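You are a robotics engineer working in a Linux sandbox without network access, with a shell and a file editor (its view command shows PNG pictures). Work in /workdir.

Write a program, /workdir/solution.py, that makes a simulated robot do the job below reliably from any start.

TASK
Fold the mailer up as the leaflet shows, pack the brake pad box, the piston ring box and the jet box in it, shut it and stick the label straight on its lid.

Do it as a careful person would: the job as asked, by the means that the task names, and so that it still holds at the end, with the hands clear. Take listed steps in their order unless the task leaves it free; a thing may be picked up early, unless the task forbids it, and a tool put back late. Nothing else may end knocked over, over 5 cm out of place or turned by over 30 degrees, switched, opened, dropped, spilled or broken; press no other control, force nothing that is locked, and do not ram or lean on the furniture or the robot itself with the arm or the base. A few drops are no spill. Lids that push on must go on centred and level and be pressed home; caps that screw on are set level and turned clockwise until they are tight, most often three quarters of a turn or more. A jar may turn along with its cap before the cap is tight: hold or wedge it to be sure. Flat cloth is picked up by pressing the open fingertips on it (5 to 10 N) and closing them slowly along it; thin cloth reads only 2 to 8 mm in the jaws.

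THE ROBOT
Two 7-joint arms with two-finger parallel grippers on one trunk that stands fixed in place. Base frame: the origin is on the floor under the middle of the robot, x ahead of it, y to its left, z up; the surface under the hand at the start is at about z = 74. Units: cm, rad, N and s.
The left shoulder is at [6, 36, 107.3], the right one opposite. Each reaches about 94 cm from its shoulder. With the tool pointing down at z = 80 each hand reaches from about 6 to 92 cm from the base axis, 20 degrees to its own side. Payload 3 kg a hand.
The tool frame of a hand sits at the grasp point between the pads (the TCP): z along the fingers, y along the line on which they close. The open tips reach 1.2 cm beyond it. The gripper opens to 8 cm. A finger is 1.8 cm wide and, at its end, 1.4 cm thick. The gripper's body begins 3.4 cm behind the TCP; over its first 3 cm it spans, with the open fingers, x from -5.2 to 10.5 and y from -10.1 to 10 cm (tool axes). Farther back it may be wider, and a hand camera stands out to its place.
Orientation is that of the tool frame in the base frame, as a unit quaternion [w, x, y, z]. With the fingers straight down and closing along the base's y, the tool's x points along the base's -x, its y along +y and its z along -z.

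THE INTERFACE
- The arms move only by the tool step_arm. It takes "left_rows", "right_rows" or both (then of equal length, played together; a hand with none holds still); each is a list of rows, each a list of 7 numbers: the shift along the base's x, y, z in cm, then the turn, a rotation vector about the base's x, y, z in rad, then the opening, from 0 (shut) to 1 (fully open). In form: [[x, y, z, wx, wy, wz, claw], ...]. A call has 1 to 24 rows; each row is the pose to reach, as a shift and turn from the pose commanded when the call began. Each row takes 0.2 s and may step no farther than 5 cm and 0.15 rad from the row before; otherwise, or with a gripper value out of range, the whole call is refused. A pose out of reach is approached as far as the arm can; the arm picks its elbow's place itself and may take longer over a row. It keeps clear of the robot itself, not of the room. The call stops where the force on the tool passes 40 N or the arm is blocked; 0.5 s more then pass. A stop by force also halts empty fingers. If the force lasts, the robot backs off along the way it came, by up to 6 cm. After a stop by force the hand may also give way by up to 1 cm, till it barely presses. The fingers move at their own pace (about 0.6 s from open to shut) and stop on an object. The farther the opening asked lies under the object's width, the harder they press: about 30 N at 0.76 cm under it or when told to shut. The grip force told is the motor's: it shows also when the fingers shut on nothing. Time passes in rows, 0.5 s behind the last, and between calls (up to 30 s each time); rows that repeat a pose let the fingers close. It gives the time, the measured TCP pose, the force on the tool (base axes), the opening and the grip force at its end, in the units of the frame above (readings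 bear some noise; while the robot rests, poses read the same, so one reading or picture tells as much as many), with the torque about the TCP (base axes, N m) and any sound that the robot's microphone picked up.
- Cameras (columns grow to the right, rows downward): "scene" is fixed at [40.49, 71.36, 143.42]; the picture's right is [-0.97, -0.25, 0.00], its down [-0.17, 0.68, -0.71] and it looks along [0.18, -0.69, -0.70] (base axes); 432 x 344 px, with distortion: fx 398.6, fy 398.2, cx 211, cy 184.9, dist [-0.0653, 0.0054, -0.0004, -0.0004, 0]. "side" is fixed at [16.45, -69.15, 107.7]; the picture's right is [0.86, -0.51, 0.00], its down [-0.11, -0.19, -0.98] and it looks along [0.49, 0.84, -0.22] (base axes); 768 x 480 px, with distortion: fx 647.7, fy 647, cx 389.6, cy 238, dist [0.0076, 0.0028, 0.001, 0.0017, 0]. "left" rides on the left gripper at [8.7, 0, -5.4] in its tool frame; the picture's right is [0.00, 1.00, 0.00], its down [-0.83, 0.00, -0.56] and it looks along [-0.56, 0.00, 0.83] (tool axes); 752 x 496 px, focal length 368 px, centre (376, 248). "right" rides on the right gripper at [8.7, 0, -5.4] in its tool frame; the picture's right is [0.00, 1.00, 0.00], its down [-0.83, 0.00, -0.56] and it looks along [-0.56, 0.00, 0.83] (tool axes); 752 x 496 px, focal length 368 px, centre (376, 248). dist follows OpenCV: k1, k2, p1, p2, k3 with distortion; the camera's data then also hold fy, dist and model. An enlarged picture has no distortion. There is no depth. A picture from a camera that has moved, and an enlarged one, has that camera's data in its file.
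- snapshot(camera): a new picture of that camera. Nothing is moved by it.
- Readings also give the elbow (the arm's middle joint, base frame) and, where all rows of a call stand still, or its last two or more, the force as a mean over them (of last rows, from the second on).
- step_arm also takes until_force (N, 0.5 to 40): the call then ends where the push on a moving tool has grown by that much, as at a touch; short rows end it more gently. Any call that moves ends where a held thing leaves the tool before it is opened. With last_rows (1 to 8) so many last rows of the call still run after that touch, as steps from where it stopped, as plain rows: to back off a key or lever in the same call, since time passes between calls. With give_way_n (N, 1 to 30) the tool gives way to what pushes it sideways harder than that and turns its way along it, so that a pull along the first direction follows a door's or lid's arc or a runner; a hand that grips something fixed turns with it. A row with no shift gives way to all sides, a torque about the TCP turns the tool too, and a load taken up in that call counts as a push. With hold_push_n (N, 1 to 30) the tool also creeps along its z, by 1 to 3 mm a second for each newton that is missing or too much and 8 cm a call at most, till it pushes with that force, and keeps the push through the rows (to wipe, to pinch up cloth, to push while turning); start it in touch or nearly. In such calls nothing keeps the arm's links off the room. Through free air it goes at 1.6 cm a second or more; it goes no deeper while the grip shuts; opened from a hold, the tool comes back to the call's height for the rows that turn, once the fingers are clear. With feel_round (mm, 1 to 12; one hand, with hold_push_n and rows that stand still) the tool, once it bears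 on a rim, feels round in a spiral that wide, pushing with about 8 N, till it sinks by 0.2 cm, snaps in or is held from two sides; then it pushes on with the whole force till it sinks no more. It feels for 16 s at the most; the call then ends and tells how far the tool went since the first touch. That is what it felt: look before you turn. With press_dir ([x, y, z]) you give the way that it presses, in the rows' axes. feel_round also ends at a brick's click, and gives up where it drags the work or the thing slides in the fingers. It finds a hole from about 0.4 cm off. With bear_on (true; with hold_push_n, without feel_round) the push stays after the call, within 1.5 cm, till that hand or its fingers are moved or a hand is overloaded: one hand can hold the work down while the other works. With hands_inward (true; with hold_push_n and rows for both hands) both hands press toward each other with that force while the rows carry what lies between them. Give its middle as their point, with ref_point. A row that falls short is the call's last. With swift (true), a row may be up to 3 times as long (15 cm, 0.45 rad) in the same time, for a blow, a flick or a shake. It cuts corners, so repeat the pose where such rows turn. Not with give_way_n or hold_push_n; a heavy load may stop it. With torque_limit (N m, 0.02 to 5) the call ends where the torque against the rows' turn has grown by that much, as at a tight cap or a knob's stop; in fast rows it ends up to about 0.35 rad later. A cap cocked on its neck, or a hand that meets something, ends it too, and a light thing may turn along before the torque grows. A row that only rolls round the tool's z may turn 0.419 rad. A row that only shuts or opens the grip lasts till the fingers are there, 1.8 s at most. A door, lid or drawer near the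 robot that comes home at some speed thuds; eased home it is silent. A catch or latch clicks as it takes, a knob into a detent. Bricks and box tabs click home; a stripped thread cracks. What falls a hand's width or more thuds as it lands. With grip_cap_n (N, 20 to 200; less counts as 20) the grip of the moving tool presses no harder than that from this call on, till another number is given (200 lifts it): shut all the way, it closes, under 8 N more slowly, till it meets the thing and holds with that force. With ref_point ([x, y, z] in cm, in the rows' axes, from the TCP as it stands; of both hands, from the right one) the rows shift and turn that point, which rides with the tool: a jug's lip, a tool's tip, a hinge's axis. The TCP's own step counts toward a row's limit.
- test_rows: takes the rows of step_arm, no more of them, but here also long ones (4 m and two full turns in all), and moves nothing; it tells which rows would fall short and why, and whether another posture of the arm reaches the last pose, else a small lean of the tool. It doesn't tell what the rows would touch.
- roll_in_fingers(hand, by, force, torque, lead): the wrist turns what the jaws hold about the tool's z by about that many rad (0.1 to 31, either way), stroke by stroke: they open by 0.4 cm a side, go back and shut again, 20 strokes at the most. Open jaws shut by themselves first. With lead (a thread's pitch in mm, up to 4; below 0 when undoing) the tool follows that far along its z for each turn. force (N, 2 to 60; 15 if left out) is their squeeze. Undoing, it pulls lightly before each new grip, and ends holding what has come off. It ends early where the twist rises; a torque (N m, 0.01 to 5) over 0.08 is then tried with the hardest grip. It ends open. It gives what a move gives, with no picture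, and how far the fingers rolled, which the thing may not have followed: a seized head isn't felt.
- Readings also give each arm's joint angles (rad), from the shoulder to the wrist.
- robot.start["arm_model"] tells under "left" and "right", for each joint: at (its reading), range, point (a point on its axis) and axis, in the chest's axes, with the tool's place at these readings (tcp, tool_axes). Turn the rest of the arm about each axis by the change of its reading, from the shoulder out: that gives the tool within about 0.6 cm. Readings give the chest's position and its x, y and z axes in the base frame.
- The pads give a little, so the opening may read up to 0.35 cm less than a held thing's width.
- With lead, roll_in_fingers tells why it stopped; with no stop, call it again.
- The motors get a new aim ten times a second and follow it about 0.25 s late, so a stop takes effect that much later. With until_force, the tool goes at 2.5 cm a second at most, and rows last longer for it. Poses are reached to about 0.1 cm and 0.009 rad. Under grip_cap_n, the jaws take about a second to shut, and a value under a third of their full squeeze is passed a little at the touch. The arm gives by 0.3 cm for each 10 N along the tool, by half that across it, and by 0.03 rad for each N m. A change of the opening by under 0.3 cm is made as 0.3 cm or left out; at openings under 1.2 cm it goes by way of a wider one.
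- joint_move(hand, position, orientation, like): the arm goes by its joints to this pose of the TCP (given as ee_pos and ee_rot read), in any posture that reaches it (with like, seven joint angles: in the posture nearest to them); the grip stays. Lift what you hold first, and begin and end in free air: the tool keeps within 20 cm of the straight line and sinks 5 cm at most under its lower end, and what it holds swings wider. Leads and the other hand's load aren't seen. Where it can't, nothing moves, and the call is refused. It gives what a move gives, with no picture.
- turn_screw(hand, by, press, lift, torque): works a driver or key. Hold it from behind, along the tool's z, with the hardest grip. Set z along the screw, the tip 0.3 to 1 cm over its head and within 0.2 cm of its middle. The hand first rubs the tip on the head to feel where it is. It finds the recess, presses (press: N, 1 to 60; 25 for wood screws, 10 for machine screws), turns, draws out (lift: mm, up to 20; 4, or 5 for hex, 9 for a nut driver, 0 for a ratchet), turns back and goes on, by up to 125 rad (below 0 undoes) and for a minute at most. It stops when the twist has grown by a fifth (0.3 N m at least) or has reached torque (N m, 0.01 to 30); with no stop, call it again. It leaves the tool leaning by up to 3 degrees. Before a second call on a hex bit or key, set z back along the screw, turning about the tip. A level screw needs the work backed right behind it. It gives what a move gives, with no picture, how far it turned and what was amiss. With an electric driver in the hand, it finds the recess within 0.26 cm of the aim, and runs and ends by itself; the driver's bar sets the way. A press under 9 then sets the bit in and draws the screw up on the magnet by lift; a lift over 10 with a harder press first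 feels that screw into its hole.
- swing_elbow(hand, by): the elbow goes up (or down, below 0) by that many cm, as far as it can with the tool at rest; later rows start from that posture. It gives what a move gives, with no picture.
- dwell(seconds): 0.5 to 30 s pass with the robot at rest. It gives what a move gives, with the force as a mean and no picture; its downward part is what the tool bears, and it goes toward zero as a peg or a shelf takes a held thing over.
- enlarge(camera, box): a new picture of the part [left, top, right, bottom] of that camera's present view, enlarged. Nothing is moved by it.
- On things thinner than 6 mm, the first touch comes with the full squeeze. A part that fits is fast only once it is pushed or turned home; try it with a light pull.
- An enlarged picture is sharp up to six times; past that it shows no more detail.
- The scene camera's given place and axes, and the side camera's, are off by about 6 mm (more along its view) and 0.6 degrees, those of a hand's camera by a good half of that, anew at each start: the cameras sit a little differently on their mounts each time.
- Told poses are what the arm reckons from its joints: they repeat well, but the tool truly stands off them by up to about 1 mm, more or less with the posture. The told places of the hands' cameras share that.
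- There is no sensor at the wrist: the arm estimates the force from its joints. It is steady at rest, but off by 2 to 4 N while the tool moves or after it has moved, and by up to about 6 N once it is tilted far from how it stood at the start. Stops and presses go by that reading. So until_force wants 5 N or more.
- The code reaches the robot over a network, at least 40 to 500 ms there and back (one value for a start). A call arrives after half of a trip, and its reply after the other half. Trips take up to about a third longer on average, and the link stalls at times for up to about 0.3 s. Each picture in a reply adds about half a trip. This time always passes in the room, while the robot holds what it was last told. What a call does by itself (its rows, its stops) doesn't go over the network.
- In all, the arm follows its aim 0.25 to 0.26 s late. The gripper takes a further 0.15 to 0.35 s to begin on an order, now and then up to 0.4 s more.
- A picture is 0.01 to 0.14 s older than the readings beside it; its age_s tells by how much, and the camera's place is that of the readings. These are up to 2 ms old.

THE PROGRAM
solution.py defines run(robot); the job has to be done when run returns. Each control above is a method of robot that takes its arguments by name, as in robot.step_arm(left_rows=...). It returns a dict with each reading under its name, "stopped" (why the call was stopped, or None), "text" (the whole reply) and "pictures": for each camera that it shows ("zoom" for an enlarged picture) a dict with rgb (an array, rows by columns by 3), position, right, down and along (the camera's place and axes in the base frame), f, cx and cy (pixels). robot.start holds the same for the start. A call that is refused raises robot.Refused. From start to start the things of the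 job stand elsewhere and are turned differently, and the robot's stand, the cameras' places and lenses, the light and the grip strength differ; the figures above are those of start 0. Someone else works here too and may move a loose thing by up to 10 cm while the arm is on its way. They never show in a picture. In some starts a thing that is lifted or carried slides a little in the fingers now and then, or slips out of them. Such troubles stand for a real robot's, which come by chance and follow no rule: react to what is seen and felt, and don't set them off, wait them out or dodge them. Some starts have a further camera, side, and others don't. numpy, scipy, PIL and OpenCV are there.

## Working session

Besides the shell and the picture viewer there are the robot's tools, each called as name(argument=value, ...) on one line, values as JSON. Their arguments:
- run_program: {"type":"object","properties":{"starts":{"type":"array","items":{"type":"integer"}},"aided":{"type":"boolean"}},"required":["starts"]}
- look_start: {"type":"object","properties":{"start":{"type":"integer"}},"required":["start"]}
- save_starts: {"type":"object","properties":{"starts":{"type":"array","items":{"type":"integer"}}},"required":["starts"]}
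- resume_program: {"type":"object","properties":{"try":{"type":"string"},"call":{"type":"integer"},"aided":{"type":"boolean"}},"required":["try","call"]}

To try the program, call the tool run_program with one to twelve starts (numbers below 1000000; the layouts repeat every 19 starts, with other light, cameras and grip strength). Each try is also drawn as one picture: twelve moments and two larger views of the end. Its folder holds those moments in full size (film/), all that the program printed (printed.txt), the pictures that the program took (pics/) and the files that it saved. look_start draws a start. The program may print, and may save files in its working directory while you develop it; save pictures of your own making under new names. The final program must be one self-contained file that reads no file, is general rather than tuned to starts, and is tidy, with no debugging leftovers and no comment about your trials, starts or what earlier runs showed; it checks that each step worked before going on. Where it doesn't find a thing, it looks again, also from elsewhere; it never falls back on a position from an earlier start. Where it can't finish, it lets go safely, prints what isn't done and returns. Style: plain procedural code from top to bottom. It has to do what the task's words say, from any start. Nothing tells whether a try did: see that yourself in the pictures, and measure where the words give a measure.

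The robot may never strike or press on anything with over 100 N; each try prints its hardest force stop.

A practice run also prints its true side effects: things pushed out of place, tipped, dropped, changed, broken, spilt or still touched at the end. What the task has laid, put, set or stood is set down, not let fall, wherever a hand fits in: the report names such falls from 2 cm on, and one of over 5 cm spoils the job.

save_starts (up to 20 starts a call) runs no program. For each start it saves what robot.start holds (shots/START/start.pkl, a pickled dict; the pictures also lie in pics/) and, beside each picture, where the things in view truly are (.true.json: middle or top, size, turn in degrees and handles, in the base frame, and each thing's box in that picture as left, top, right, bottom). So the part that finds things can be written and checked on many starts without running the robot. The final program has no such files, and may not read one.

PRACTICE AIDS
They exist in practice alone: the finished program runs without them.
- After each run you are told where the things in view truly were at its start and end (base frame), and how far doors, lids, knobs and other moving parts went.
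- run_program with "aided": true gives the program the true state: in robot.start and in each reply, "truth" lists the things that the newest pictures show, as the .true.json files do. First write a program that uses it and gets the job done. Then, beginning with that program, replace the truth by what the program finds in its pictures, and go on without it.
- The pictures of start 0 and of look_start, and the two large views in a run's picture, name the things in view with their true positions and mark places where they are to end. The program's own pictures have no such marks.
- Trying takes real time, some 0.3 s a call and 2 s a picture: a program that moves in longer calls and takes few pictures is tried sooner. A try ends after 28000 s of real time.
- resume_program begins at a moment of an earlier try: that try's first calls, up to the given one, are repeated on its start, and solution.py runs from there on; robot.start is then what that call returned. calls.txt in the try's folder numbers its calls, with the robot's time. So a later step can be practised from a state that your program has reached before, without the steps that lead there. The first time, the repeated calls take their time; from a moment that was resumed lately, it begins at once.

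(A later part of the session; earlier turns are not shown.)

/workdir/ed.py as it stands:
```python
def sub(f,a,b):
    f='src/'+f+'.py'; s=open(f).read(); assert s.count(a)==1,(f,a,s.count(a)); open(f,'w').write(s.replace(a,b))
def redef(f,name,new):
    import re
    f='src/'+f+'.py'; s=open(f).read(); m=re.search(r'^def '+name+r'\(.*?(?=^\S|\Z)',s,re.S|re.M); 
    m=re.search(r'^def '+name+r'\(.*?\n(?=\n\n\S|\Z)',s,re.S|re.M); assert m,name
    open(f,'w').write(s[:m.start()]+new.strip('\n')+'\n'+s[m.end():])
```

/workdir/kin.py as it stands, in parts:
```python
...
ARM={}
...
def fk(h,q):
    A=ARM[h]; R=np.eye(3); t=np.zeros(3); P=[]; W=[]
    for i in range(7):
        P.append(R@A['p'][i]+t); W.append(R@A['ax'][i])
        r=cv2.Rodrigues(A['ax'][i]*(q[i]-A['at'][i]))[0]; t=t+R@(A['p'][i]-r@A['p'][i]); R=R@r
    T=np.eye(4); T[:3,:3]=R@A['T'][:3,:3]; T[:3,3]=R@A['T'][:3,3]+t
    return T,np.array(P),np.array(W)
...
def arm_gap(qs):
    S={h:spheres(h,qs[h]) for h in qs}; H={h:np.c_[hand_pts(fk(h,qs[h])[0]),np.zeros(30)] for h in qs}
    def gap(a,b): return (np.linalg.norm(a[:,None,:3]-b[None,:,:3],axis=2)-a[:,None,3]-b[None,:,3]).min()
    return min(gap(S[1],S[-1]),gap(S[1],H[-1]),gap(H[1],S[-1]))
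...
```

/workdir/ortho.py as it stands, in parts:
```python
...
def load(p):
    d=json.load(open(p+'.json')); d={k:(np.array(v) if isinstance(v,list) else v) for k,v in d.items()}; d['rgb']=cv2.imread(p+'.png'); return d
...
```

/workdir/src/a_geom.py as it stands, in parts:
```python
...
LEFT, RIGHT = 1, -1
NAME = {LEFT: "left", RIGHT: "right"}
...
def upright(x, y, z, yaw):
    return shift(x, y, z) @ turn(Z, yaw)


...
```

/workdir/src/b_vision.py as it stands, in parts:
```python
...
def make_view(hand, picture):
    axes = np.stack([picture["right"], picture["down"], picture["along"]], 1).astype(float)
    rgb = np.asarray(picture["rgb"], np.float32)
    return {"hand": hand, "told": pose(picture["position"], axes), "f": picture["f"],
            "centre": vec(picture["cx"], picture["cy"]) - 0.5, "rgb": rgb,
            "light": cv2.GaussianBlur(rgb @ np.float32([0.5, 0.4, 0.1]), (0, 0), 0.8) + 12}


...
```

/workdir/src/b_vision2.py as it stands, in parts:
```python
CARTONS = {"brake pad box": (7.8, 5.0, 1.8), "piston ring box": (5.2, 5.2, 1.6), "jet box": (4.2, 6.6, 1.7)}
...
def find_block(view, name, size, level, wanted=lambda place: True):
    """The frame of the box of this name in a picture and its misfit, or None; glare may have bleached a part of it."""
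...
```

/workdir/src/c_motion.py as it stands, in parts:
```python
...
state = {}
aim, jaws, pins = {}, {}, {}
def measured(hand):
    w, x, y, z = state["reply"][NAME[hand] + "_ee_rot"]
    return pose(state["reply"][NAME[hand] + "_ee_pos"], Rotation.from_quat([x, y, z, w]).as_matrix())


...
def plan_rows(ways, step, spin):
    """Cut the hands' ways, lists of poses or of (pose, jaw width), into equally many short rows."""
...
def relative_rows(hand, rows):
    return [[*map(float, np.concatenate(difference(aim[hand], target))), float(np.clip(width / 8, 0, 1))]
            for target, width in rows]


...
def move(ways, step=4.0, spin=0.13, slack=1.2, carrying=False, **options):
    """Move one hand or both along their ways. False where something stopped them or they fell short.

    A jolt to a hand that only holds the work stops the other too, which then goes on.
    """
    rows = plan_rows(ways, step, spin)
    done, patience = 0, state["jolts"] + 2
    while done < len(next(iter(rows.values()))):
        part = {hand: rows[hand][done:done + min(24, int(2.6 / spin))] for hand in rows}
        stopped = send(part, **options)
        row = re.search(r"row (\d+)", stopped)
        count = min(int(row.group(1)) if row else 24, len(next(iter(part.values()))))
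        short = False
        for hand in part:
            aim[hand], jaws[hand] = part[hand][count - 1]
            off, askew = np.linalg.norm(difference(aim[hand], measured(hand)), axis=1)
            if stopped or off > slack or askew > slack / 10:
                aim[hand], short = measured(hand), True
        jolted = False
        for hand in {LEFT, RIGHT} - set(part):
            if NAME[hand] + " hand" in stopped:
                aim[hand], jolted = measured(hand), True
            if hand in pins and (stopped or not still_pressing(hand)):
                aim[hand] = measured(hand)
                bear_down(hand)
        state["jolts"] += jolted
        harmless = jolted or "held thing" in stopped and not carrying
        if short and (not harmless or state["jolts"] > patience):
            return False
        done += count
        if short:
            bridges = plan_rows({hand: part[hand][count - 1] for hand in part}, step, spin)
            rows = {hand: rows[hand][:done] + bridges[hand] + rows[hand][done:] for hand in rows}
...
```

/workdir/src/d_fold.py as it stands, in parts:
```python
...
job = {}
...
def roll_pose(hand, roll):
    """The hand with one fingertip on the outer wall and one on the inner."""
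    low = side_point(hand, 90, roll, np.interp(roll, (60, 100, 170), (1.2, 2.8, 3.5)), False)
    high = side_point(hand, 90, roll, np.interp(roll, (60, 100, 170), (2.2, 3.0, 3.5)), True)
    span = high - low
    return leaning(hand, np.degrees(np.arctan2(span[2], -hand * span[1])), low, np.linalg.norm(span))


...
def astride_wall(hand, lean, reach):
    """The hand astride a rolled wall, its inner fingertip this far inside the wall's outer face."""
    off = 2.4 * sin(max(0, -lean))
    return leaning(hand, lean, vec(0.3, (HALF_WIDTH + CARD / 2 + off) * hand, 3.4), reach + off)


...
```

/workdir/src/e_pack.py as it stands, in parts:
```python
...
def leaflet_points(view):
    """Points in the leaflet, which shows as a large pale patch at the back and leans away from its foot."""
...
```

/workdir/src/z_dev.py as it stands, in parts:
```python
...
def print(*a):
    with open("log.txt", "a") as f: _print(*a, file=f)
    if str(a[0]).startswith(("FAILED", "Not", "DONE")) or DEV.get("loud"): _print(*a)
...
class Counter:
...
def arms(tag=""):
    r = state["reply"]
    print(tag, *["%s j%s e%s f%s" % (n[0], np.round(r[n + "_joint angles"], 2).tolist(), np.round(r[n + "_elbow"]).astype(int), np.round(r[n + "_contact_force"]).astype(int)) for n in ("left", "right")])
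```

```bash
cd /workdir && python3 - <<'E'
import glob,numpy as np
from kin import *
np.set_printoptions(precision=2,suppress=True,linewidth=200)
q={1:np.array([1.065, 0.356, -0.126, 2.475, 1.227, 0.209, -0.204]),-1:np.array([1.4, 0.183, -0.55, 2.857, 0.616, 0.164, -1.36])}
print('168 gap',arm_gap(q),[fk(h,q[h])[1][[3,4,6]].round(0).tolist() for h in q]); print(ARM[1]['rng'].T)
import collections
names=collections.Counter()
for f in sorted(glob.glob('runs/*/joints.txt')):
    rn=int(f[5:8])
    if rn<75: continue
    rows=[l.split() for l in open(f)]
    best=None
    for r in rows:
        names[r[1]]+=1
        v=np.array(r[2:],float); L,R=v[:14],v[14:]
        if abs(R[9]-79.5)<0.4 and L[9]<80.5 and abs(L[8]-R[8]-16.5)<2.5 and R[7]<L[7]-3: 
            g=arm_gap({1:L[:7],-1:R[:7]})
            if best is None or g<best[0]: best=(g,L,R)
    if best: print(f[5:-11],'%.1f'%best[0],'L',best[1][:7],best[1][7:9],'R',best[2][:7],best[2][7:9])
E
```

```text
168 gap 3.320049843315747 [[[16.0, 20.0, 134.0], [29.0, 5.0, 100.0], [37.0, 4.0, 89.0]], [[12.0, -24.0, 137.0], [24.0, -17.0, 100.0], [32.0, -15.0, 89.0]]]
[[-2.86 -1.73 -2.86  0.1  -2.86 -0.58 -3.65]
 [ 2.86  1.73  2.86  3.04  2.86  3.12  2.08]]
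075_start19 0.3 L [ 0.94  0.39 -0.29  2.44 -0.13  0.48  0.81] [43.25 10.38] R [ 1.12  0.31 -0.3   2.58  0.34  0.28 -1.09] [37.5  -6.15]
075_start32 0.3 L [ 1.41  0.42 -0.58  2.48  0.2   0.47  0.71] [38.42  6.96] R [ 1.07  0.21 -0.23  2.77  0.25  0.18 -1.01] [32.88 -9.57]
075_start33 0.4 L [ 0.93  0.47 -0.16  2.27 -0.14  0.57  0.95] [43.32  2.77] R [ 0.98  0.23 -0.29  2.73  0.34  0.19 -1.25] [ 37.85 -13.9 ]
075_start41 0.3 L [ 0.72  0.53  0.11  2.12 -0.32  0.68  1.1 ] [43.23 -2.48] R [ 0.92  0.19 -0.33  2.82  0.36  0.15 -1.35] [ 37.47 -18.89]
075_start54 0.5 L [ 1.11  0.41 -0.25  2.38 -0.08  0.54  0.94] [38.03  2.34] R [ 1.27  0.16 -0.43  2.87  0.5   0.14 -1.23] [ 31.8  -14.12]
075_start55 0.2 L [ 1.11  0.34 -0.31  2.52 -0.1   0.45  0.94] [37.5  7.4] R [ 1.43  0.24 -0.49  2.76  0.55  0.2  -1.21] [32.04 -9.21]
076_start21 0.6 L [ 1.35  0.37 -0.55  2.56  0.12  0.43  0.75] [37.63  9.06] R [ 1.21  0.23 -0.3   2.73  0.34  0.2  -1.03] [32.26 -7.64]
076_start24 0.4 L [ 0.7   0.51  0.1   2.17 -0.33  0.65  1.1 ] [43.32 -0.8 ] R [ 0.96  0.21 -0.33  2.79  0.4   0.18 -1.36] [ 37.61 -17.37]
076_start29 0.3 L [ 1.3   0.42 -0.44  2.42  0.09  0.51  0.82] [38.26  4.03] R [ 1.05  0.18 -0.25  2.83  0.27  0.14 -1.07] [ 32.56 -12.54]
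076_start31 0.4 L [ 1.27  0.43 -0.4   2.39  0.06  0.53  0.86] [38.33  2.9 ] R [ 1.07  0.17 -0.28  2.86  0.33  0.13 -1.13] [ 32.48 -13.68]
076_start37 0.5 L [ 1.02  0.34 -0.25  2.51 -0.13  0.46  0.98] [37.75  7.64] R [ 1.44  0.24 -0.52  2.74  0.56  0.22 -1.25] [32.73 -9.22]
076_start46 0.4 L [ 0.97  0.42 -0.26  2.37 -0.12  0.51  0.84] [43.04  6.64] R [ 1.09  0.26 -0.31  2.68  0.35  0.22 -1.11] [36.74 -9.72]
076_start47 0.5 L [ 1.19  0.27 -0.59  2.74 -0.05  0.31  0.74] [37.7  18.61] R [ 1.2   0.35 -0.21  2.5   0.23  0.31 -0.87] [32.9   1.75]
076_start53 0.4 L [ 1.28  0.3  -0.6   2.69  0.02  0.35  0.71] [37.55 15.86] R [ 1.18  0.3  -0.21  2.57  0.23  0.28 -0.86] [32.29 -0.81]
079_start21 9.3 L [ 0.2   0.59  0.29  2.14 -0.02  0.89  0.34] [45.52 11.67] R [ 0.4   0.29  0.35  2.72 -0.01  0.01 -0.67] [35.46 -5.64]
079_start23 14.0 L [0.19 0.53 0.02 2.45 1.73 1.11 0.17] [44.26 12.63] R [ 0.93  0.32 -0.1   2.52  1.19  0.26 -0.38] [39.04 -5.11]
079_start25 9.1 L [0.23 0.56 0.25 2.19 0.03 0.86 0.32] [44.96 12.77] R [ 0.42  0.3   0.36  2.69  0.14  0.02 -0.83] [35.68 -4.88]
079_start26 9.3 L [0.24 0.7  0.15 1.88 0.   1.03 0.22] [53.99 14.75] R [ 0.36  0.42  0.31  2.45 -0.08  0.15 -0.7 ] [43.9  -2.56]
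079_start39 9.2 L [0.54 0.83 0.1  1.63 0.07 1.15 0.24] [52.06  0.52] R [ 0.03  0.27  0.43  2.8  -0.17 -0.03 -0.64] [ 39.32 -14.96]
079_start46 9.1 L [ 0.26  0.67  0.27  1.98 -0.02  0.97  0.34] [48.64  8.97] R [ 0.33  0.29  0.36  2.69  0.13  0.03 -0.86] [38.43 -8.13]
079_start49 9.3 L [ 0.    0.46  0.38  2.43 -0.06  0.75  0.33] [39.93 18.78] R [ 0.61  0.32  0.29  2.65 -0.21  0.03 -0.37] [30.77  0.94]
079_start53 9.1 L [ 0.22  0.58  0.17  2.14 -0.08  0.92  0.13] [48.01 17.77] R [ 0.53  0.38  0.29  2.52 -0.42  0.11 -0.04] [35.36  2.27]
080_start21 0.4 L [ 1.33  0.36 -0.53  2.56  0.11  0.43  0.76] [37.61  9.06] R [ 1.19  0.23 -0.29  2.73  0.32  0.2  -1.02] [32.26 -7.56]
080_start23 0.1 L [ 1.26  0.33 -0.54  2.62  0.04  0.38  0.73] [38.25 13.01] R [ 1.35  0.3  -0.37  2.62  0.41  0.27 -1.  ] [32.39 -3.33]
080_start25 0.7 L [ 1.39  0.39 -0.61  2.55  0.17  0.43  0.68] [38.78 10.07] R [ 1.07  0.23 -0.2   2.7   0.2   0.21 -0.93] [33.2  -6.72]
080_start26 0.5 L [ 0.72  0.43 -0.17  2.33 -0.22  0.52  0.8 ] [48.25 12.13] R [ 0.96  0.38 -0.21  2.43  0.22  0.34 -1.05] [42.53 -4.45]
080_start39 0.7 L [ 0.76  0.52  0.04  2.15 -0.28  0.66  1.04] [43.61 -1.24] R [ 0.95  0.19 -0.34  2.81  0.35  0.17 -1.3 ] [ 37.41 -17.87]
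080_start46 0.3 L [ 1.    0.42 -0.28  2.37 -0.1   0.51  0.83] [42.78  6.54] R [ 1.1   0.26 -0.31  2.68  0.34  0.22 -1.12] [36.72 -9.96]
080_start49 0.5 L [ 1.24  0.29 -0.59  2.7   0.    0.33  0.69] [37.96 16.69] R [ 1.26  0.33 -0.26  2.55  0.28  0.29 -0.87] [32.26  0.14]
080_start53 0.5 L [ 1.29  0.31 -0.61  2.69  0.05  0.34  0.68] [37.93 15.71] R [ 1.17  0.3  -0.2   2.58  0.21  0.28 -0.85] [32.45 -1.02]
093_start110 0.5 L [ 1.27  0.32 -0.6   2.67  0.04  0.35  0.68] [38.49 15.75] R [ 1.18  0.31 -0.21  2.57  0.24  0.27 -0.87] [32.71 -0.9 ]
093_start113 0.5 L [ 0.99  0.34 -0.22  2.51 -0.17  0.46  0.98] [37.97  7.52] R [ 1.48  0.25 -0.54  2.75  0.62  0.22 -1.26] [32.23 -9.3 ]
098_start11 9.2 L [-0.11  0.48  0.47  2.44 -0.13  0.75  0.38] [39.66 19.15] R [ 0.64  0.32  0.28  2.64 -0.1   0.03 -0.47] [30.81  1.14]
098_start113 9.3 L [ 0.07  0.57  0.49  2.29 -0.11  0.8   0.48] [39.44  9.49] R [ 0.41  0.22  0.42  2.89  0.   -0.1  -0.6 ] [29.2  -7.75]
098_start20 9.2 L [0.46 0.84 0.18 1.63 0.   1.15 0.28] [52.01  0.51] R [ 0.02  0.26  0.45  2.8  -0.12 -0.03 -0.67] [ 39.29 -14.76]
098_start7 9.2 L [ 0.2   0.71  0.19  1.89 -0.03  1.04  0.23] [53.89 14.89] R [ 0.36  0.42  0.31  2.44 -0.1   0.16 -0.68] [43.99 -2.42]
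105_start113 0.5 L [ 1.26  0.38 -0.45  2.51  0.03  0.46  0.83] [37.87  7.58] R [ 1.23  0.22 -0.34  2.77  0.4   0.18 -1.1 ] [32.29 -9.22]
106_start113 0.4 L [ 0.93  0.35 -0.17  2.5  -0.22  0.48  1.02] [37.94  7.58] R [ 1.52  0.26 -0.58  2.74  0.66  0.24 -1.3 ] [32.41 -9.26]
```

```bash
cd /workdir && python3 - <<'E'
import glob,numpy as np
np.set_printoptions(precision=2,suppress=True,linewidth=200)
for f in ['runs/075_start54/joints.txt','runs/106_start113/joints.txt','runs/076_start31/joints.txt','runs/080_start39/joints.txt']:
    rows=[l.split() for l in open(f)]
    idx=[i for i,r in enumerate(rows) if r[1]=='go' or True]
    k=[i for i,r in enumerate(rows) if abs(float(r[2+14+9])-79.5)<0.4 and float(r[2+9])<80.5 and abs(float(r[2+8])-float(r[2+14+8])-16.5)<2.5 and float(r[2+14+7])<float(r[2+7])-3]
    print(f)
    for r in rows[k[0]-3:k[0]+4]: print(r[0],r[1],np.array(r[2:12],float))
E
ls runs/075_start54 | grep ck_ | grep -v 'ck_[0-9]' | tr '\n' ' '; grep -h "other arm" runs/0[7-9]*/log.txt runs/1*/log.txt | cut -c1-200 | head -20; python3 build.py "adopt(0,3.0);arms();lock_side_wall(LEFT);arms( );let_go_of_wall(LEFT)" 075_start54 slide_back
```

```text
runs/075_start54/joints.txt
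42 drag_to_edge [ 0.21  0.6   0.44  2.2  -0.    0.81  0.53 39.52  4.91 75.76]
43 go [ 0.21  0.6   0.44  2.2  -0.01  0.81  0.53 39.52  4.91 75.76]
44 go [ 0.21  0.6   0.44  2.2  -0.01  0.81  0.53 39.52  4.91 75.76]
45 go [ 0.21  0.6   0.43  2.2   0.    0.81  0.54 39.76  4.84 75.73]
46 go [ 0.21  0.6   0.43  2.2   0.    0.81  0.54 39.76  4.84 75.73]
47 go [ 0.21  0.6   0.43  2.2   0.    0.81  0.54 39.76  4.83 75.73]
48 take_front_wall [ 0.21  0.6   0.44  2.2  -0.    0.81  0.53 39.69  4.84 75.76]
runs/106_start113/joints.txt
213 go [ 2.13 -1.07 -2.07  2.6   1.23  0.26  0.16 39.09 13.21 77.7 ]
214 go [ 2.13 -1.07 -2.07  2.61  1.23  0.26  0.16 39.09 13.2  77.7 ]
215 go [ 2.13 -1.07 -2.06  2.61  1.24  0.26  0.16 39.09 13.2  77.71]
217 go [ 2.13 -1.07 -2.07  2.61  1.23  0.26  0.16 39.09 13.21 77.71]
219 go [ 2.13 -1.07 -2.06  2.61  1.24  0.26  0.16 39.1  13.2  77.71]
220 go [ 2.13 -1.07 -2.06  2.61  1.24  0.26  0.16 39.1  13.21 77.71]
221 go [ 2.13 -1.07 -2.06  2.61  1.24  0.26  0.17 39.1  13.21 77.71]
runs/076_start31/joints.txt
216 go [ 0.12  0.53  0.13  2.43  1.7   1.05  0.19 44.45 10.85 77.85]
218 travel [ 0.12  0.53  0.13  2.43  1.7   1.05  0.19 44.44 10.84 77.85]
219 go [ 0.12  0.53  0.13  2.43  1.7   1.05  0.19 44.45 10.81 77.85]
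220 go [ 0.12  0.53  0.13  2.43  1.7   1.05  0.19 44.44 10.84 77.85]
221 go [ 0.12  0.53  0.13  2.43  1.7   1.05  0.19 44.44 10.84 77.85]
222 set_jaws [ 0.12  0.53  0.13  2.43  1.7   1.05  0.19 44.42 10.81 77.85]
224 go [ 0.1   0.41  0.05  2.52  1.58  0.9   0.26 44.61 18.84 78.05]
runs/080_start39/joints.txt
36 drag_to_edge [ 0.53  0.83  0.1   1.63  0.07  1.15  0.24 51.93  0.6  75.77]
37 go [ 0.53  0.83  0.1   1.63  0.07  1.15  0.24 51.94  0.6  75.77]
38 go [ 0.53  0.83  0.1   1.63  0.07  1.15  0.24 51.94  0.6  75.77]
39 go [ 0.53  0.83  0.1   1.63  0.07  1.15  0.26 52.19  0.43 75.76]
40 go [ 0.53  0.83  0.1   1.63  0.07  1.15  0.26 52.19  0.43 75.76]
41 go [ 0.53  0.83  0.1   1.63  0.07  1.15  0.26 52.2   0.42 75.76]
42 take_front_wall [ 0.53  0.83  0.1   1.63  0.07  1.15  0.25 52.13  0.46 75.81]
ck_check_label.pkl ck_crease_back_wall.pkl ck_drag_to_edge.pkl ck_fold_back_ears.pkl ck_fold_flapLEFT.pkl ck_fold_front_ears.pkl ck_fold_wings.pkl ck_go_parkLEFT.pkl ck_hold_front_wallRIGHT.pkl ck_lay_label.pkl ck_let_go_of_front_wallRIGHT.pkl ck_let_go_of_wallLEFT.pkl ck_let_go_of_wallRIGHT.pkl ck_locate_label.pkl ck_look_into_mailerLEFT.pkl ck_lower_lidLEFT.pkl ck_make_room.pkl ck_move_mailer_in.pkl ck_pack.pkl ck_press_label.pkl ck_push_lid_downLEFT.pkl ck_raise_side_wallLEFT.pkl ck_raise_side_wallRIGHT.pkl ck_release_back_wallLEFT.pkl ck_release_wingRIGHT.pkl ck_roll_side_wallLEFT.pkl ck_roll_side_wallRIGHT.pkl ck_slide_back.pkl ck_survey.pkl ck_take_front_wall.pkl ck_take_label.pkl resume 075_start54 call 239
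```

resume_program(try="120_start168", call=237, aided=true)

```text
start 168: the program ran to its end; ended at 589 s after 5 calls; force stops 0; side effects: parcel front is still touched; parcel left side is still touched; parcel left inner is still touched; picture: runs/123_start168/film.png
truly, at the start (base frame, cm): mailer middle [40.5, -6.9, 74.1], turned -99.0 degrees; brake pad box middle [57.3, 16.9, 74.9], turned 71.0 degrees; mailer inside top [40.9, -7.0, 74.3], turned -99.0 degrees; piston ring box middle [68.6, 14.4, 74.8], turned 147.0 degrees; jet box middle [60.0, 8.4, 74.8], turned -85.0 degrees; label middle [56.4, -37.9, 81.5], turned -70.0 degrees; label feeder middle [60.2, -36.5, 77.7], turned -70.0 degrees; mailer right back ear middle [48.1, -20.5, 74.1], turned to 0.0 degrees (shut 90.0, open 0.0); mailer right lid wing middle [57.8, -21.1, 74.1], turned to 0.0 degrees (shut 90.0, open 0.0); mailer right inner wall middle [37.3, -27.8, 74.1], turned to 0.0 degrees (shut 90.0, open 0.0); mailer right wall top middle [37.9, -24.0, 74.1], turned to 0.0 degrees (shut 90.0, open 0.0); mailer right outer wall middle [38.5, -20.2, 74.1], turned to 0.0 degrees (shut 90.0, open 0.0); mailer left lid wing middle [61.3, 1.4, 74.1], turned to 0.0 degrees (shut 90.0, open 0.0); mailer left back ear middle [51.8, 3.7, 74.1], turned to 0.0 degrees (shut 90.0, open 0.0); mailer left inner wall middle [43.7, 13.9, 74.1], turned to 0.0 degrees (shut 90.0, open 0.0); mailer left wall top middle [43.1, 10.2, 74.1], turned to 0.0 degrees (shut 90.0, open 0.0)
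truly, at the end (base frame, cm): mailer middle [38.0, -7.5, 74.2], turned -88.0 degrees; brake pad box middle [57.3, 16.9, 74.9], turned 71.0 degrees; mailer inside top [38.4, -7.5, 74.3], turned -88.0 degrees; piston ring box middle [68.6, 14.4, 74.8], turned 147.0 degrees; jet box middle [60.0, 8.4, 74.8], turned -85.0 degrees; label middle [56.4, -37.9, 81.5], turned -70.0 degrees; mailer left wall top middle [37.7, 2.0, 81.2], turned to 98.9 degrees (shut 90.0, open 0.0); mailer left outer wall middle [37.6, 2.3, 77.7], turned to 90.4 degrees (shut 90.0, open 0.0); mailer left inner wall middle [37.7, -0.7, 78.5], turned to 39.1 degrees (shut 90.0, open 0.0); mailer left front ear middle [34.3, 1.7, 77.6], turned to 95.0 degrees (shut 90.0, open 0.0); mailer right inner wall middle [38.3, -16.6, 77.8], turned to 89.7 degrees (shut 90.0, open 0.0); mailer right wall top middle [38.3, -17.0, 81.3], turned to 89.7 degrees (shut 90.0, open 0.0); mailer right outer wall middle [38.3, -17.3, 77.7], turned to 89.6 degrees (shut 90.0, open 0.0); mailer front wall middle [31.8, -7.7, 77.7], turned to 90.3 degrees (shut 90.0, open 0.0); mailer right back ear middle [41.8, -16.8, 77.7], turned to 89.8 degrees (shut 90.0, open 0.0); mailer left lid wing middle [44.3, 4.1, 87.3], turned to -0.9 degrees (shut 90.0, open 0.0)
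truly, parts that move: mailer right back ear turns from 90 (shut) to 0 (open) degrees: 0 at the start, 0 to 89.8 on the way, 89.8 at the end; mailer right lid wing turns from 90 (shut) to 0 (open) degrees: 0 at the start, 0 to 0 on the way, 0 at the end; mailer right inner wall turns from 90 (shut) to 0 (open) degrees: 0 at the start, 0 to 89.7 on the way, 89.7 at the end; mailer right wall top turns from 90 (shut) to 0 (open) degrees: 0 at the start, 0 to 89.7 on the way, 89.7 at the end; mailer right outer wall turns from 90 (shut) to 0 (open) degrees: 0 at the start, 0 to 89.6 on the way, 89.6 at the end; mailer left lid wing turns from 90 (shut) to 0 (open) degrees: 0 at the start, -0.9 to 0 on the way, -0.9 at the end; mailer left back ear turns from 90 (shut) to 0 (open) degrees: 0 at the start, 0 to 0 on the way, 0 at the end; mailer left inner wall turns from 90 (shut) to 0 (open) degrees: 0 at the start, 0 to 39.1 on the way, 39.1 at the end
FAILED in lock_side_wall(LEFT) a hand could not go its way [1176, 590]
```

```bash
cd /workdir && cut -c1-330 runs/123_start168/log.txt; cut -d' ' -f1-12 runs/123_start168/joints.txt; python3 - <<'E'
import glob,numpy as np,pickle
np.set_printoptions(precision=2,suppress=True,linewidth=200)
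for d in ['075_start54','075_start55','075_start32','075_start33','075_start41','076_start31','076_start37','076_start29','076_start24']:
    n=pickle.load(open(f'runs/{d}/ck_roll_side_wallLEFT.pkl','rb'))['n']
    print(d)
    for l in open(f'runs/{d}/joints.txt'):
        r=l.split()
        if n-3<=int(r[0])<=n+1: print('  ',r[0],np.array(r[2:12],float))
E
```

```text
[242] adopted: Lfe=95 Li=39 Lt=99 Ri=90 Rt=90 M=[0.  0.  0.2 0.  0. ] | L[ 0  2 -1] 3.04 R[-1 -4  4] 0.27
 l j[1.06, 0.36, -0.13, 2.48, 1.23, 0.21, -0.2] e[ 16  20 134] f[ 0  2 -1] r j[1.4, 0.18, -0.55, 2.86, 0.62, 0.16, -1.36] e[ 12 -24 137] f[-1 -4  4]
  #243  left hand out of reach, approached as far as the arm can: row 2 (row 2: the arm would meet the other arm; short by 0.4 cm and 0.087 rad)
FAILED in lock_side_wall(LEFT) a hand could not go its way [1176, 590]
[244] failed: Lfe=95 Li=39 Lt=99 Ri=90 Rt=90 M=[0.  0.  0.1 0.  0. ] | L[0 3 1] 3.04 R[ 0 -3  1] 0.27
243 go 1.065 0.356 -0.126 2.475 1.227 0.209 -0.204 37.47 1.35 79.71
075_start54
   271 [ 0.93  0.36 -0.09  2.5   0.11  0.28  0.73 37.96  2.37 78.79]
   272 [ 0.92  0.39 -0.09  2.49  0.12  0.26  0.72 38.    2.28 77.96]
   274 [ 0.92  0.36 -0.09  2.5   0.11  0.28  0.73 37.98  2.43 78.75]
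   275 [ 0.92  0.36 -0.09  2.5   0.11  0.29  0.73 37.98  2.43 78.75]
075_start55
   258 [ 0.88  0.3  -0.11  2.62  0.14  0.22  0.67 37.47  7.57 78.71]
   259 [ 0.87  0.33 -0.1   2.62  0.15  0.19  0.67 37.49  7.47 78.01]
   261 [ 0.88  0.3  -0.12  2.61  0.14  0.24  0.68 37.49  7.41 78.67]
   262 [ 0.88  0.3  -0.11  2.61  0.14  0.24  0.68 37.5   7.41 78.66]
075_start32
   271 [ 1.17  0.34 -0.35  2.57  0.45  0.27  0.44 38.32  7.09 78.72]
   272 [ 1.15  0.36 -0.32  2.57  0.47  0.24  0.42 38.37  6.99 78.02]
   274 [ 1.17  0.35 -0.35  2.57  0.45  0.28  0.45 38.28  7.08 78.58]
   275 [ 1.17  0.35 -0.35  2.57  0.45  0.28  0.45 38.29  7.09 78.58]
075_start33
   260 [ 0.76  0.42 -0.03  2.38  0.02  0.33  0.76 43.23  2.77 78.58]
   261 [ 0.76  0.44 -0.02  2.38  0.03  0.31  0.75 43.31  2.75 77.97]
   263 [ 0.75  0.42 -0.02  2.37  0.02  0.36  0.75 43.31  2.89 78.62]
   264 [ 0.76  0.42 -0.02  2.37  0.02  0.36  0.75 43.3   2.91 78.6 ]
075_start41
   257 [ 0.58  0.49  0.19  2.25 -0.22  0.41  0.97 43.24 -2.39 78.7 ]
   258 [ 0.6   0.51  0.18  2.24 -0.23  0.39  0.98 43.3  -2.55 77.96]
   260 [ 0.59  0.49  0.19  2.25 -0.22  0.42  0.97 43.25 -2.36 78.66]
   261 [ 0.59  0.49  0.19  2.25 -0.22  0.42  0.97 43.25 -2.38 78.66]
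076_start31
   256 [ 1.07  0.37 -0.23  2.49  0.27  0.29  0.63 38.3   2.86 78.7 ]
   257 [ 1.06  0.39 -0.21  2.49  0.28  0.27  0.62 38.31  2.83 78.01]
   259 [ 1.06  0.37 -0.21  2.5   0.27  0.3   0.62 38.23  3.05 78.66]
   260 [ 1.06  0.37 -0.21  2.5   0.27  0.3   0.62 38.23  3.04 78.71]
076_start37
   273 [ 0.81  0.3  -0.06  2.62  0.09  0.23  0.73 37.68  7.53 78.66]
   274 [ 0.81  0.33 -0.06  2.61  0.09  0.2   0.73 37.76  7.53 77.98]
   276 [ 0.81  0.3  -0.06  2.62  0.1   0.23  0.73 37.58  7.65 78.55]
   277 [ 0.81  0.3  -0.06  2.62  0.1   0.23  0.73 37.61  7.66 78.56]
076_start29
   254 [ 1.09  0.36 -0.25  2.52  0.32  0.28  0.58 38.25  4.06 78.66]
   255 [ 1.07  0.38 -0.23  2.51  0.33  0.27  0.56 38.32  4.05 78.02]
   257 [ 1.09  0.36 -0.25  2.52  0.32  0.28  0.57 38.14  4.16 78.63]
   258 [ 1.09  0.36 -0.25  2.52  0.32  0.28  0.57 38.15  4.15 78.59]
076_start24
   254 [ 0.57  0.47  0.18  2.29 -0.23  0.39  0.97 43.32 -0.71 78.62]
   255 [ 0.58  0.49  0.17  2.29 -0.23  0.37  0.98 43.35 -0.9  78.02]
   257 [ 0.56  0.47  0.19  2.29 -0.22  0.4   0.96 43.12 -0.57 78.59]
   258 [ 0.56  0.47  0.19  2.29 -0.22  0.4   0.96 43.12 -0.58 78.6 ]
```

```bash
cd /workdir && sed -n 1,21p src/x_exp.py && cat >> src/x_exp.py <<'E'


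def try_swing():
    r = state["robot"]
    def test(tag):
        rows = plan_rows({LEFT: [roll_pose(LEFT, 140), astride_wall(LEFT, 5, 3.2)]}, 0.3, 0.04)
        o = r.test_rows(left_rows=relative_rows(LEFT, rows[LEFT][:24]))
        print(tag, len(rows[LEFT]), " ".join(l for l in o["text"].split("\n") if not l.startswith(("truth", "clock")))[:420])
    test("as is")
    for hand, by in ((RIGHT, 3), (RIGHT, -1), (RIGHT, -2), (RIGHT, 5), (LEFT, 3), (LEFT, -1), (LEFT, -2)):
        try:
            state["reply"] = r.swing_elbow(hand=NAME[hand], by=by)
        except r.Refused as e:
            print("refused", e)
        arms("%s %d" % (NAME[hand], by)); test("   ")
E
python3 build.py "adopt(0,3.0);try_swing" 075_start54 slide_back
```

```text
def lab(tag, pic=True):
    note(tag, at=(-1, -2, 8), r=8, pic=pic)
    t = DEV["truth"].get("label")
    if t: print("     label", np.round(apply(inverse(label_place()), t["centre"]), 2), round(t["yaw"] + 90 - yaw_of(job["box"]), 1), round(t["tilt"]))


def tab(tag, hand=RIGHT):
    n = NAME[hand]
    if not DEV.get("notes", True): return
    o = state["robot"].enlarge(camera="scene", box=[0, 0, 432, 344])
    T = {t["name"]: t for t in o.get("truth", [])}; save_ck(str(DEV["n"]))
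    a, b, c = (T.get("mailer %s %s" % (n, k), {"now": 0})["now"] for k in ("outer wall", "wall top", "inner wall"))
    print("[%d] %s o%.1f t%.1f i%.1f | F%s w%.2f z%.2f clicks %d" % (DEV["n"], tag, a, b, c, np.round(force(hand)).astype(int), opening(hand), measured(hand)[2, 3] - TIP - 74, state["sounds"].count("click")))


def force(hand):
    return np.array(state["reply"][NAME[hand] + "_contact_force"], float)


resume 075_start54 call 239
```

resume_program(try="120_start168", call=237, aided=true)

```text
start 168: the program ran to its end; ended at 599 s after 18 calls; force stops 0; side effects: parcel front is still touched; parcel left side is still touched; parcel left inner is still touched; picture: runs/124_start168/film.png
truly, at the start (base frame, cm): mailer middle [40.5, -6.9, 74.1], turned -99.0 degrees; brake pad box middle [57.3, 16.9, 74.9], turned 71.0 degrees; mailer inside top [40.9, -7.0, 74.3], turned -99.0 degrees; piston ring box middle [68.6, 14.4, 74.8], turned 147.0 degrees; jet box middle [60.0, 8.4, 74.8], turned -85.0 degrees; label middle [56.4, -37.9, 81.5], turned -70.0 degrees; label feeder middle [60.2, -36.5, 77.7], turned -70.0 degrees; mailer right back ear middle [48.1, -20.5, 74.1], turned to 0.0 degrees (shut 90.0, open 0.0); mailer right lid wing middle [57.8, -21.1, 74.1], turned to 0.0 degrees (shut 90.0, open 0.0); mailer right inner wall middle [37.3, -27.8, 74.1], turned to 0.0 degrees (shut 90.0, open 0.0); mailer right wall top middle [37.9, -24.0, 74.1], turned to 0.0 degrees (shut 90.0, open 0.0); mailer right outer wall middle [38.5, -20.2, 74.1], turned to 0.0 degrees (shut 90.0, open 0.0); mailer left lid wing middle [61.3, 1.4, 74.1], turned to 0.0 degrees (shut 90.0, open 0.0); mailer left back ear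 middle [51.8, 3.7, 74.1], turned to 0.0 degrees (shut 90.0, open 0.0); mailer left inner wall middle [43.7, 13.9, 74.1], turned to 0.0 degrees (shut 90.0, open 0.0); mailer left wall top middle [43.1, 10.2, 74.1], turned to 0.0 degrees (shut 90.0, open 0.0)
truly, at the end (base frame, cm): mailer middle [38.0, -7.5, 74.1], turned -88.0 degrees; brake pad box middle [57.3, 16.9, 74.9], turned 71.0 degrees; mailer inside top [38.4, -7.5, 74.3], turned -88.0 degrees; piston ring box middle [68.6, 14.4, 74.8], turned 147.0 degrees; jet box middle [60.0, 8.4, 74.8], turned -85.0 degrees; label middle [56.4, -37.9, 81.5], turned -70.0 degrees; mailer left wall top middle [37.6, 1.9, 81.2], turned to 99.0 degrees (shut 90.0, open 0.0); mailer left outer wall middle [37.6, 2.3, 77.7], turned to 90.4 degrees (shut 90.0, open 0.0); mailer left inner wall middle [37.7, -0.7, 78.5], turned to 38.9 degrees (shut 90.0, open 0.0); mailer left front ear middle [34.3, 1.7, 77.5], turned to 94.9 degrees (shut 90.0, open 0.0); mailer right inner wall middle [38.2, -16.6, 77.8], turned to 89.7 degrees (shut 90.0, open 0.0); mailer right wall top middle [38.3, -17.0, 81.3], turned to 89.7 degrees (shut 90.0, open 0.0); mailer right outer wall middle [38.3, -17.3, 77.7], turned to 89.6 degrees (shut 90.0, open 0.0); mailer front wall middle [31.8, -7.7, 77.7], turned to 90.5 degrees (shut 90.0, open 0.0); mailer right back ear middle [41.7, -16.9, 77.7], turned to 89.8 degrees (shut 90.0, open 0.0); mailer left lid wing middle [44.3, 4.1, 87.3], turned to -0.9 degrees (shut 90.0, open 0.0)
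truly, parts that move: mailer right back ear turns from 90 (shut) to 0 (open) degrees: 0 at the start, 0 to 89.8 on the way, 89.8 at the end; mailer right lid wing turns from 90 (shut) to 0 (open) degrees: 0 at the start, 0 to 0 on the way, 0 at the end; mailer right inner wall turns from 90 (shut) to 0 (open) degrees: 0 at the start, 0 to 89.7 on the way, 89.7 at the end; mailer right wall top turns from 90 (shut) to 0 (open) degrees: 0 at the start, 0 to 89.7 on the way, 89.7 at the end; mailer right outer wall turns from 90 (shut) to 0 (open) degrees: 0 at the start, 0 to 89.6 on the way, 89.6 at the end; mailer left lid wing turns from 90 (shut) to 0 (open) degrees: 0 at the start, -0.9 to 0 on the way, -0.9 at the end; mailer left back ear turns from 90 (shut) to 0 (open) degrees: 0 at the start, 0 to 0 on the way, 0 at the end; mailer left inner wall turns from 90 (shut) to 0 (open) degrees: 0 at the start, 0 to 39.1 on the way, 38.9 at the end
DONE 257
```

```bash
cd /workdir && cut -c1-480 runs/124_start168/log.txt
```

```text
[242] adopted: Lfe=95 Li=39 Lt=99 Ri=90 Rt=90 M=[0.  0.  0.2 0.  0. ] | L[ 0  2 -1] 3.04 R[-1 -4  4] 0.27
as is 7 left hand would fall short: row 3, 4, 5, 6, 7 (row 3: the arm would meet the other arm; short by 0.3 cm and 0.07 rad; another posture of the arm reaches the last pose)
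right 3 l j[1.06, 0.36, -0.13, 2.48, 1.23, 0.21, -0.2] e[ 16  20 134] f[ 0  2 -1] r j[1.4, 0.18, -0.55, 2.86, 0.62, 0.16, -1.36] e[ 12 -24 137] f[-1 -3  2]
    7 left hand would fall short: row 3, 4, 5, 6, 7 (row 3: the arm would meet the other arm; short by 0.3 cm and 0.07 rad; another posture of the arm reaches the last pose)
right -1 l j[1.06, 0.36, -0.13, 2.48, 1.23, 0.21, -0.2] e[ 16  20 134] f[1 3 0] r j[-0.31, 0.24, 0.78, 2.82, -0.87, 0.23, -0.29] e[ 20 -34 137] f[-1 -3  1]
    7 every row is in reach
right -2 l j[1.06, 0.36, -0.13, 2.48, 1.23, 0.21, -0.2] e[ 16  20 134] f[0 2 2] r j[-0.62, 0.38, 1.03, 2.79, -1.14, 0.36, -0.11] e[ 23 -39 135] f[-1 -4  1]
    7 every row is in reach
right 5 l j[1.06, 0.36, -0.13, 2.48, 1.23, 0.21, -0.2] e[ 16  20 134] f[0 2 2] r j[-0.34, 0.25, 0.8, 2.83, -0.89, 0.22, -0.29] e[ 21 -35 136] f[ 0 -3  3]
    7 every row is in reach
left 3 l j[1.06, 0.36, -0.13, 2.48, 1.23, 0.21, -0.2] e[ 16  20 134] f[0 2 0] r j[-0.34, 0.25, 0.8, 2.82, -0.89, 0.23, -0.29] e[ 21 -35 136] f[ 0 -3  3]
    7 every row is in reach
left -1 l j[1.43, 0.4, -0.48, 2.46, 1.37, 0.33, -0.28] e[ 12  18 133] f[-1  2  1] r j[-0.34, 0.25, 0.8, 2.82, -0.88, 0.23, -0.29] e[ 21 -35 136] f[ 0 -3  2]
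    7 every row is in reach
left -2 l j[1.78, 0.53, -0.83, 2.45, 1.48, 0.51, -0.3] e[  8  14 132] f[-1  1  3] r j[-0.33, 0.25, 0.8, 2.82, -0.88, 0.23, -0.29] e[ 21 -35 137] f[-5 -7 20]
    7 every row is in reach
DONE 257
```

```bash
cd /workdir && python3 - <<'E'
exec(open('ed.py').read())
sub('c_motion','''    A jolt to a hand that only holds the work stops the other too, which then goes on.
''','''    A jolt to a hand that only holds the work stops the other too, which then goes on. Where the holding arm
    is in the way, its elbow swings aside.
''')
sub('c_motion','''        row = re.search(r"row (\\d+)", stopped)
''','''        crowded = len(part) == 1 and re.search(r"row (\\d+): the arm would meet the other arm", state["reply"]["text"])
        row = re.search(r"row (\\d+)", stopped) or crowded
''')
sub('c_motion','''            if stopped or off > slack or askew''','''            if stopped or crowded or off > slack or askew''')
sub('c_motion','''                aim[hand], jolted = measured(hand), True
''','''                aim[hand], jolted = measured(hand), True
            elif crowded:
                state["reply"], jolted = state["robot"].swing_elbow(hand=NAME[hand], by=-1), True
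''')
E
sed -n '/^def move/,/^def go(/p' src/c_motion.py; cat t_draw.py; cat load.py; sed -n '/^def make_view/,/^def /p' src/b_vision.py; grep -n "^[A-Z_, ]* = " src/a_geom.py
```

```text
def move(ways, step=4.0, spin=0.13, slack=1.2, carrying=False, **options):
    """Move one hand or both along their ways. False where something stopped them or they fell short.

    A jolt to a hand that only holds the work stops the other too, which then goes on. Where the holding arm
    is in the way, its elbow swings aside.
    """
    rows = plan_rows(ways, step, spin)
    done, patience = 0, state["jolts"] + 2
    while done < len(next(iter(rows.values()))):
        part = {hand: rows[hand][done:done + min(24, int(2.6 / spin))] for hand in rows}
        stopped = send(part, **options)
        crowded = len(part) == 1 and re.search(r"row (\d+): the arm would meet the other arm", state["reply"]["text"])
        row = re.search(r"row (\d+)", stopped) or crowded
        count = min(int(row.group(1)) if row else 24, len(next(iter(part.values()))))
        short = False
        for hand in part:
            aim[hand], jaws[hand] = part[hand][count - 1]
            off, askew = np.linalg.norm(difference(aim[hand], measured(hand)), axis=1)
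            if stopped or crowded or off > slack or askew > slack / 10:
                aim[hand], short = measured(hand), True
        jolted = False
        for hand in {LEFT, RIGHT} - set(part):
            if NAME[hand] + " hand" in stopped:
                aim[hand], jolted = measured(hand), True
            elif crowded:
                state["reply"], jolted = state["robot"].swing_elbow(hand=NAME[hand], by=-1), True
            if hand in pins and (stopped or not still_pressing(hand)):
                aim[hand] = measured(hand)
                bear_down(hand)
        state["jolts"] += jolted
        harmless = jolted or "held thing" in stopped and not carrying
        if short and (not harmless or state["jolts"] > patience):
            return False
        done += count
        if short:
            bridges = plan_rows({hand: part[hand][count - 1] for hand in part}, step, spin)
            rows = {hand: rows[hand][:done] + bridges[hand] + rows[hand][done:] for hand in rows}
    return True


def go(ways, **options):
import pickle
exec(open('chk.py').read())
L=pickle.load(open('lay.pkl','rb')); S=3.0
def px(P): P=np.asarray(P); return np.c_[(55-P[:,1])*S,(100-P[:,0])*S].astype(np.int32)
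def rect(t):
    a,b=t['size'][:2]; return apply(upright(*t['centre'],t['yaw']),[(-a/2,-b/2,0),(a/2,-b/2,0),(a/2,b/2,0),(-a/2,b/2,0)])
ims=[]
for k in sorted(L):
    d=L[k]; im=np.full((250,330,3),255,np.uint8)
    for n,P in POLY.items(): cv2.polylines(im,[px(apply(d['M'],np.c_[np.array(P),np.zeros(len(P))]))],True,(120,160,190),1)
    for n,c in (('brake pad box',(0,0,220)),('piston ring box',(220,0,0)),('jet box',(0,190,220)),('label feeder',(0,0,0)),('label',(0,160,0))):
        if n in d['T']: cv2.polylines(im,[px(rect(d['T'][n]))],True,c,2)
    cv2.polylines(im,[px([(d['edge'],-55),(d['edge'],55)])],False,(0,0,0),1); cv2.polylines(im,[px([(15,0),(25,0)])],False,(0,0,0),1)
    cv2.putText(im,str(k),(4,20),0,.7,(0,0,0),2); cv2.rectangle(im,(0,0),(329,249),(200,200,200)); ims.append(im)
ims+=[ims[0]*0+255]*(-len(ims)%5)
cv2.imwrite('v/f.png',np.vstack([np.hstack(ims[i:i+5]) for i in range(0,20,5)]))
import pickle,json,glob,sys,time
exec(''.join(open('src/'+f).read() for f in ('a_geom.py','b_vision.py','b_vision2.py')))
np.set_printoptions(precision=2,suppress=True,linewidth=170)
def pic(run,name):
    p=json.load(open(f'runs/{run}/pics/{name}.json')); p['rgb']=cv2.imread(f'runs/{run}/pics/{name}.png')[:,:,::-1]
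    return make_view(LEFT if 'left' in name else RIGHT,p)
def ck(run,name):
    c=pickle.load(open(f'runs/{run}/ck_{name}.pkl','rb')); mount.update(c['mount']); return c
def make_view(hand, picture):
    axes = np.stack([picture["right"], picture["down"], picture["along"]], 1).astype(float)
    rgb = np.asarray(picture["rgb"], np.float32)
    return {"hand": hand, "told": pose(picture["position"], axes), "f": picture["f"],
            "centre": vec(picture["cx"], picture["cy"]) - 0.5, "rgb": rgb,
            "light": cv2.GaussianBlur(rgb @ np.float32([0.5, 0.4, 0.1]), (0, 0), 0.8) + 12}


def camera_pose(view, correction=None):
10:LEFT, RIGHT = 1, -1
11:NAME = {LEFT: "left", RIGHT: "right"}
12:X, Y, Z = np.eye(3)
13:CARD = 0.3
14:TIP = 1.2
15:FINGER = 1.4
16:SHOULDER = np.array((6.0, 36.0))
105:HALF_DEPTH, HALF_WIDTH = 6.13, 9.85
106:WALL, INNER_WALL = 7.07, 6.84
107:EAR_Y, WING_Y = 9.5, 8.67
108:LID_X, FLAP_X = 13.24, 25.23
140:PANELS = make_panels()
164:BLANK_OUTLINE = edge_points([line for panel in PANELS.values() for line in panel[3]], CARD)
```

```bash
cd /workdir && cat chk.py | head -20 && cat > t_corner.py <<'E'
import pickle,json,glob,sys,time
exec(''.join(open('src/'+f).read() for f in ('a_geom.py','b_vision.py','b_vision2.py','c_motion.py','d_fold.py','e_pack.py')))
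np.set_printoptions(precision=2,suppress=True,linewidth=170)
def pic(run,name):
    p=json.load(open(f'runs/{run}/pics/{name}.json')); p['rgb']=cv2.imread(f'runs/{run}/pics/{name}.png')[:,:,::-1]
    return make_view(LEFT if 'left' in name else RIGHT,p)
L=pickle.load(open('lay.pkl','rb'))
job['box']=upright(38.3,-2.1,74,1); job['edge']=upright(L[15]['edge'],0,74,0)
v=pic('120_start167','360_left'); leaf=leaflet_points(v)
if __name__=='__main__':
    print(L[15]['edge'], leaf.min(0), leaf.max(0), len(leaf))
    f=leaf[leaf[:,2]<75.5]; print(f[f[:,1]>17][::4])
    print(find_block(v,'jet box',CARTONS['jet box'],74,lambda p:True)[0][:3,3])
    for k in sorted(L):
        T=L[k]['T']; e=L[k]['edge']
        print(k,round(e,1),[(n[:3],np.round(np.array(T[n]['centre'][:2])-(e,0),0).tolist()) for n in (*CARTONS,'mailer leaflet') if n in T], T['mailer leaflet']['size'] if 'mailer leaflet' in T else '')
E
python3 t_corner.py
```

```text
# offline clearance checker (dev only)
import sys
exec(open('src/a_geom.py').read())
np.set_printoptions(precision=1,suppress=True,linewidth=170)
POLY={'base':[(-6.13,-9.85),(6.13,-9.85),(6.13,9.85),(-6.13,9.85)],'front':[(-13.2,-9.5),(-6.13,-9.5),(-6.13,9.5),(-13.2,9.5)],
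'back':[(13.24,-9.5),(6.13,-9.5),(6.13,9.5),(13.24,9.5)],'lid':[(13.24,-8.67),(25.23,-8.67),(25.23,8.67),(13.24,8.67)],
'flap':[(25.23,-8.2),(30.3,-8.2),(31.7,-6.8),(31.7,6.8),(30.3,8.2),(25.23,8.2)]}
for s in (1,-1):
    e=[(13.03,9.5),(12.83,12.6),(11.43,15.15),(6.4,15.15),(6.4,9.5)]
    POLY['front ear',s]=[(-x,s*y) for x,y in e]; POLY['back ear',s]=[(x,s*y) for x,y in e]
    POLY['wing',s]=[(x,s*y) for x,y in [(24.6,8.67),(22.5,14.8),(18.5,14.8),(16.4,13.3),(14.8,11.8),(13.9,10.5),(13.5,8.67)]]
    POLY['outer',s]=[(-6.28,s*9.85),(6.28,s*9.85),(6.28,s*16.92),(-6.28,s*16.92)]
    POLY['top',s]=[(-5.9,s*17.61),(5.9,s*17.61),(5.9,s*16.92),(-5.9,s*16.92)]
    POLY['inner',s]=[(-5.9,s*17.61),(5.9,s*17.61),(5.6,s*24.35),(-5.6,s*24.35)]
def fill(P):
    P=np.array(P,np.float32); g=np.stack(np.meshgrid(np.arange(P[:,0].min(),P[:,0].max(),.4),np.arange(P[:,1].min(),P[:,1].max(),.4)),-1).reshape(-1,2)
    g=[p for p in g if cv2.pointPolygonTest(P,tuple(map(float,p)),False)>0]
    e=[a+(b-a)*t for a,b in zip(P,np.roll(P,-1,0)) for t in np.linspace(0,1,int(np.linalg.norm(b-a)/.25)+2)]
    q=np.array(g+e); return np.c_[q,np.full(len(q),.15)]
PTS={k:fill(v) for k,v in POLY.items()}
30.299999999999926 [ 81.05 -22.9   75.  ] [ 94.05  26.4  103.  ] 5280
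[[83.05 17.1  75.  ]
 [85.05 17.5  75.  ]
 [85.05 18.   75.  ]
 [85.05 18.5  75.  ]
 [85.05 19.   75.  ]
 [85.05 19.5  75.  ]
 [85.05 20.   75.  ]
 [85.05 20.5  75.  ]
 [85.05 21.   75.  ]
 [85.05 21.5  75.  ]
 [85.05 22.   75.  ]
 [85.05 22.5  75.  ]
 [85.05 23.   75.  ]
 [85.55 23.5  75.  ]]
[89.57 30.   74.  ]
0 36.1 [('bra', [23.0, 34.0]), ('pis', [31.0, 33.0]), ('jet', [34.0, 22.0])] 
1 33.9 [('bra', [33.0, 18.0]), ('pis', [47.0, 20.0]), ('jet', [32.0, 6.0])] 
2 29.1 [('bra', [33.0, 26.0]), ('pis', [43.0, 25.0]), ('jet', [41.0, 16.0])] 
3 33.7 [('bra', [21.0, 19.0]), ('pis', [40.0, 15.0]), ('jet', [31.0, 17.0])] 
4 30.5 [('bra', [30.0, 34.0]), ('pis', [41.0, 24.0]), ('jet', [29.0, 24.0])] 
5 36.3 [('bra', [32.0, 14.0]), ('pis', [42.0, 12.0]), ('jet', [15.0, 19.0])] 
6 30.7 [('bra', [32.0, 23.0]), ('pis', [41.0, 20.0]), ('jet', [46.0, 30.0])] 
7 41.4 [('bra', [30.0, 26.0]), ('pis', [42.0, 28.0]), ('jet', [30.0, 19.0])] 
8 35.1 [('bra', [36.0, 18.0]), ('pis', [44.0, 5.0]), ('jet', [50.0, 19.0])] 
9 25.7 [('bra', [29.0, 31.0]), ('pis', [45.0, 35.0]), ('jet', [44.0, 25.0]), ('mai', [57.0, 8.0])] [42.0, 13.6, 29.0]
10 30.8 [('bra', [29.0, 22.0]), ('pis', [45.0, 19.0]), ('jet', [37.0, 15.0])] 
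11 26.1 [('bra', [27.0, 37.0]), ('pis', [38.0, 40.0]), ('jet', [41.0, 30.0])] 
12 31.9 [('bra', [20.0, 29.0]), ('pis', [38.0, 26.0]), ('jet', [28.0, 17.0])] 
13 31.8 [('bra', [30.0, 22.0]), ('pis', [43.0, 13.0]), ('jet', [34.0, 14.0])] 
14 35.6 [('bra', [29.0, 22.0]), ('pis', [43.0, 12.0]), ('jet', [42.0, 24.0])] 
15 30.3 [('bra', [30.0, 23.0]), ('pis', [41.0, 23.0]), ('jet', [52.0, 29.0])] 
16 25.6 [('bra', [32.0, 17.0]), ('pis', [43.0, 14.0]), ('jet', [34.0, 8.0])] 
17 23.8 [('bra', [29.0, 29.0]), ('pis', [44.0, 19.0]), ('jet', [30.0, 22.0])] 
18 26.8 [('bra', [26.0, 22.0]), ('pis', [39.0, 22.0]), ('jet', [33.0, 13.0])] 
```

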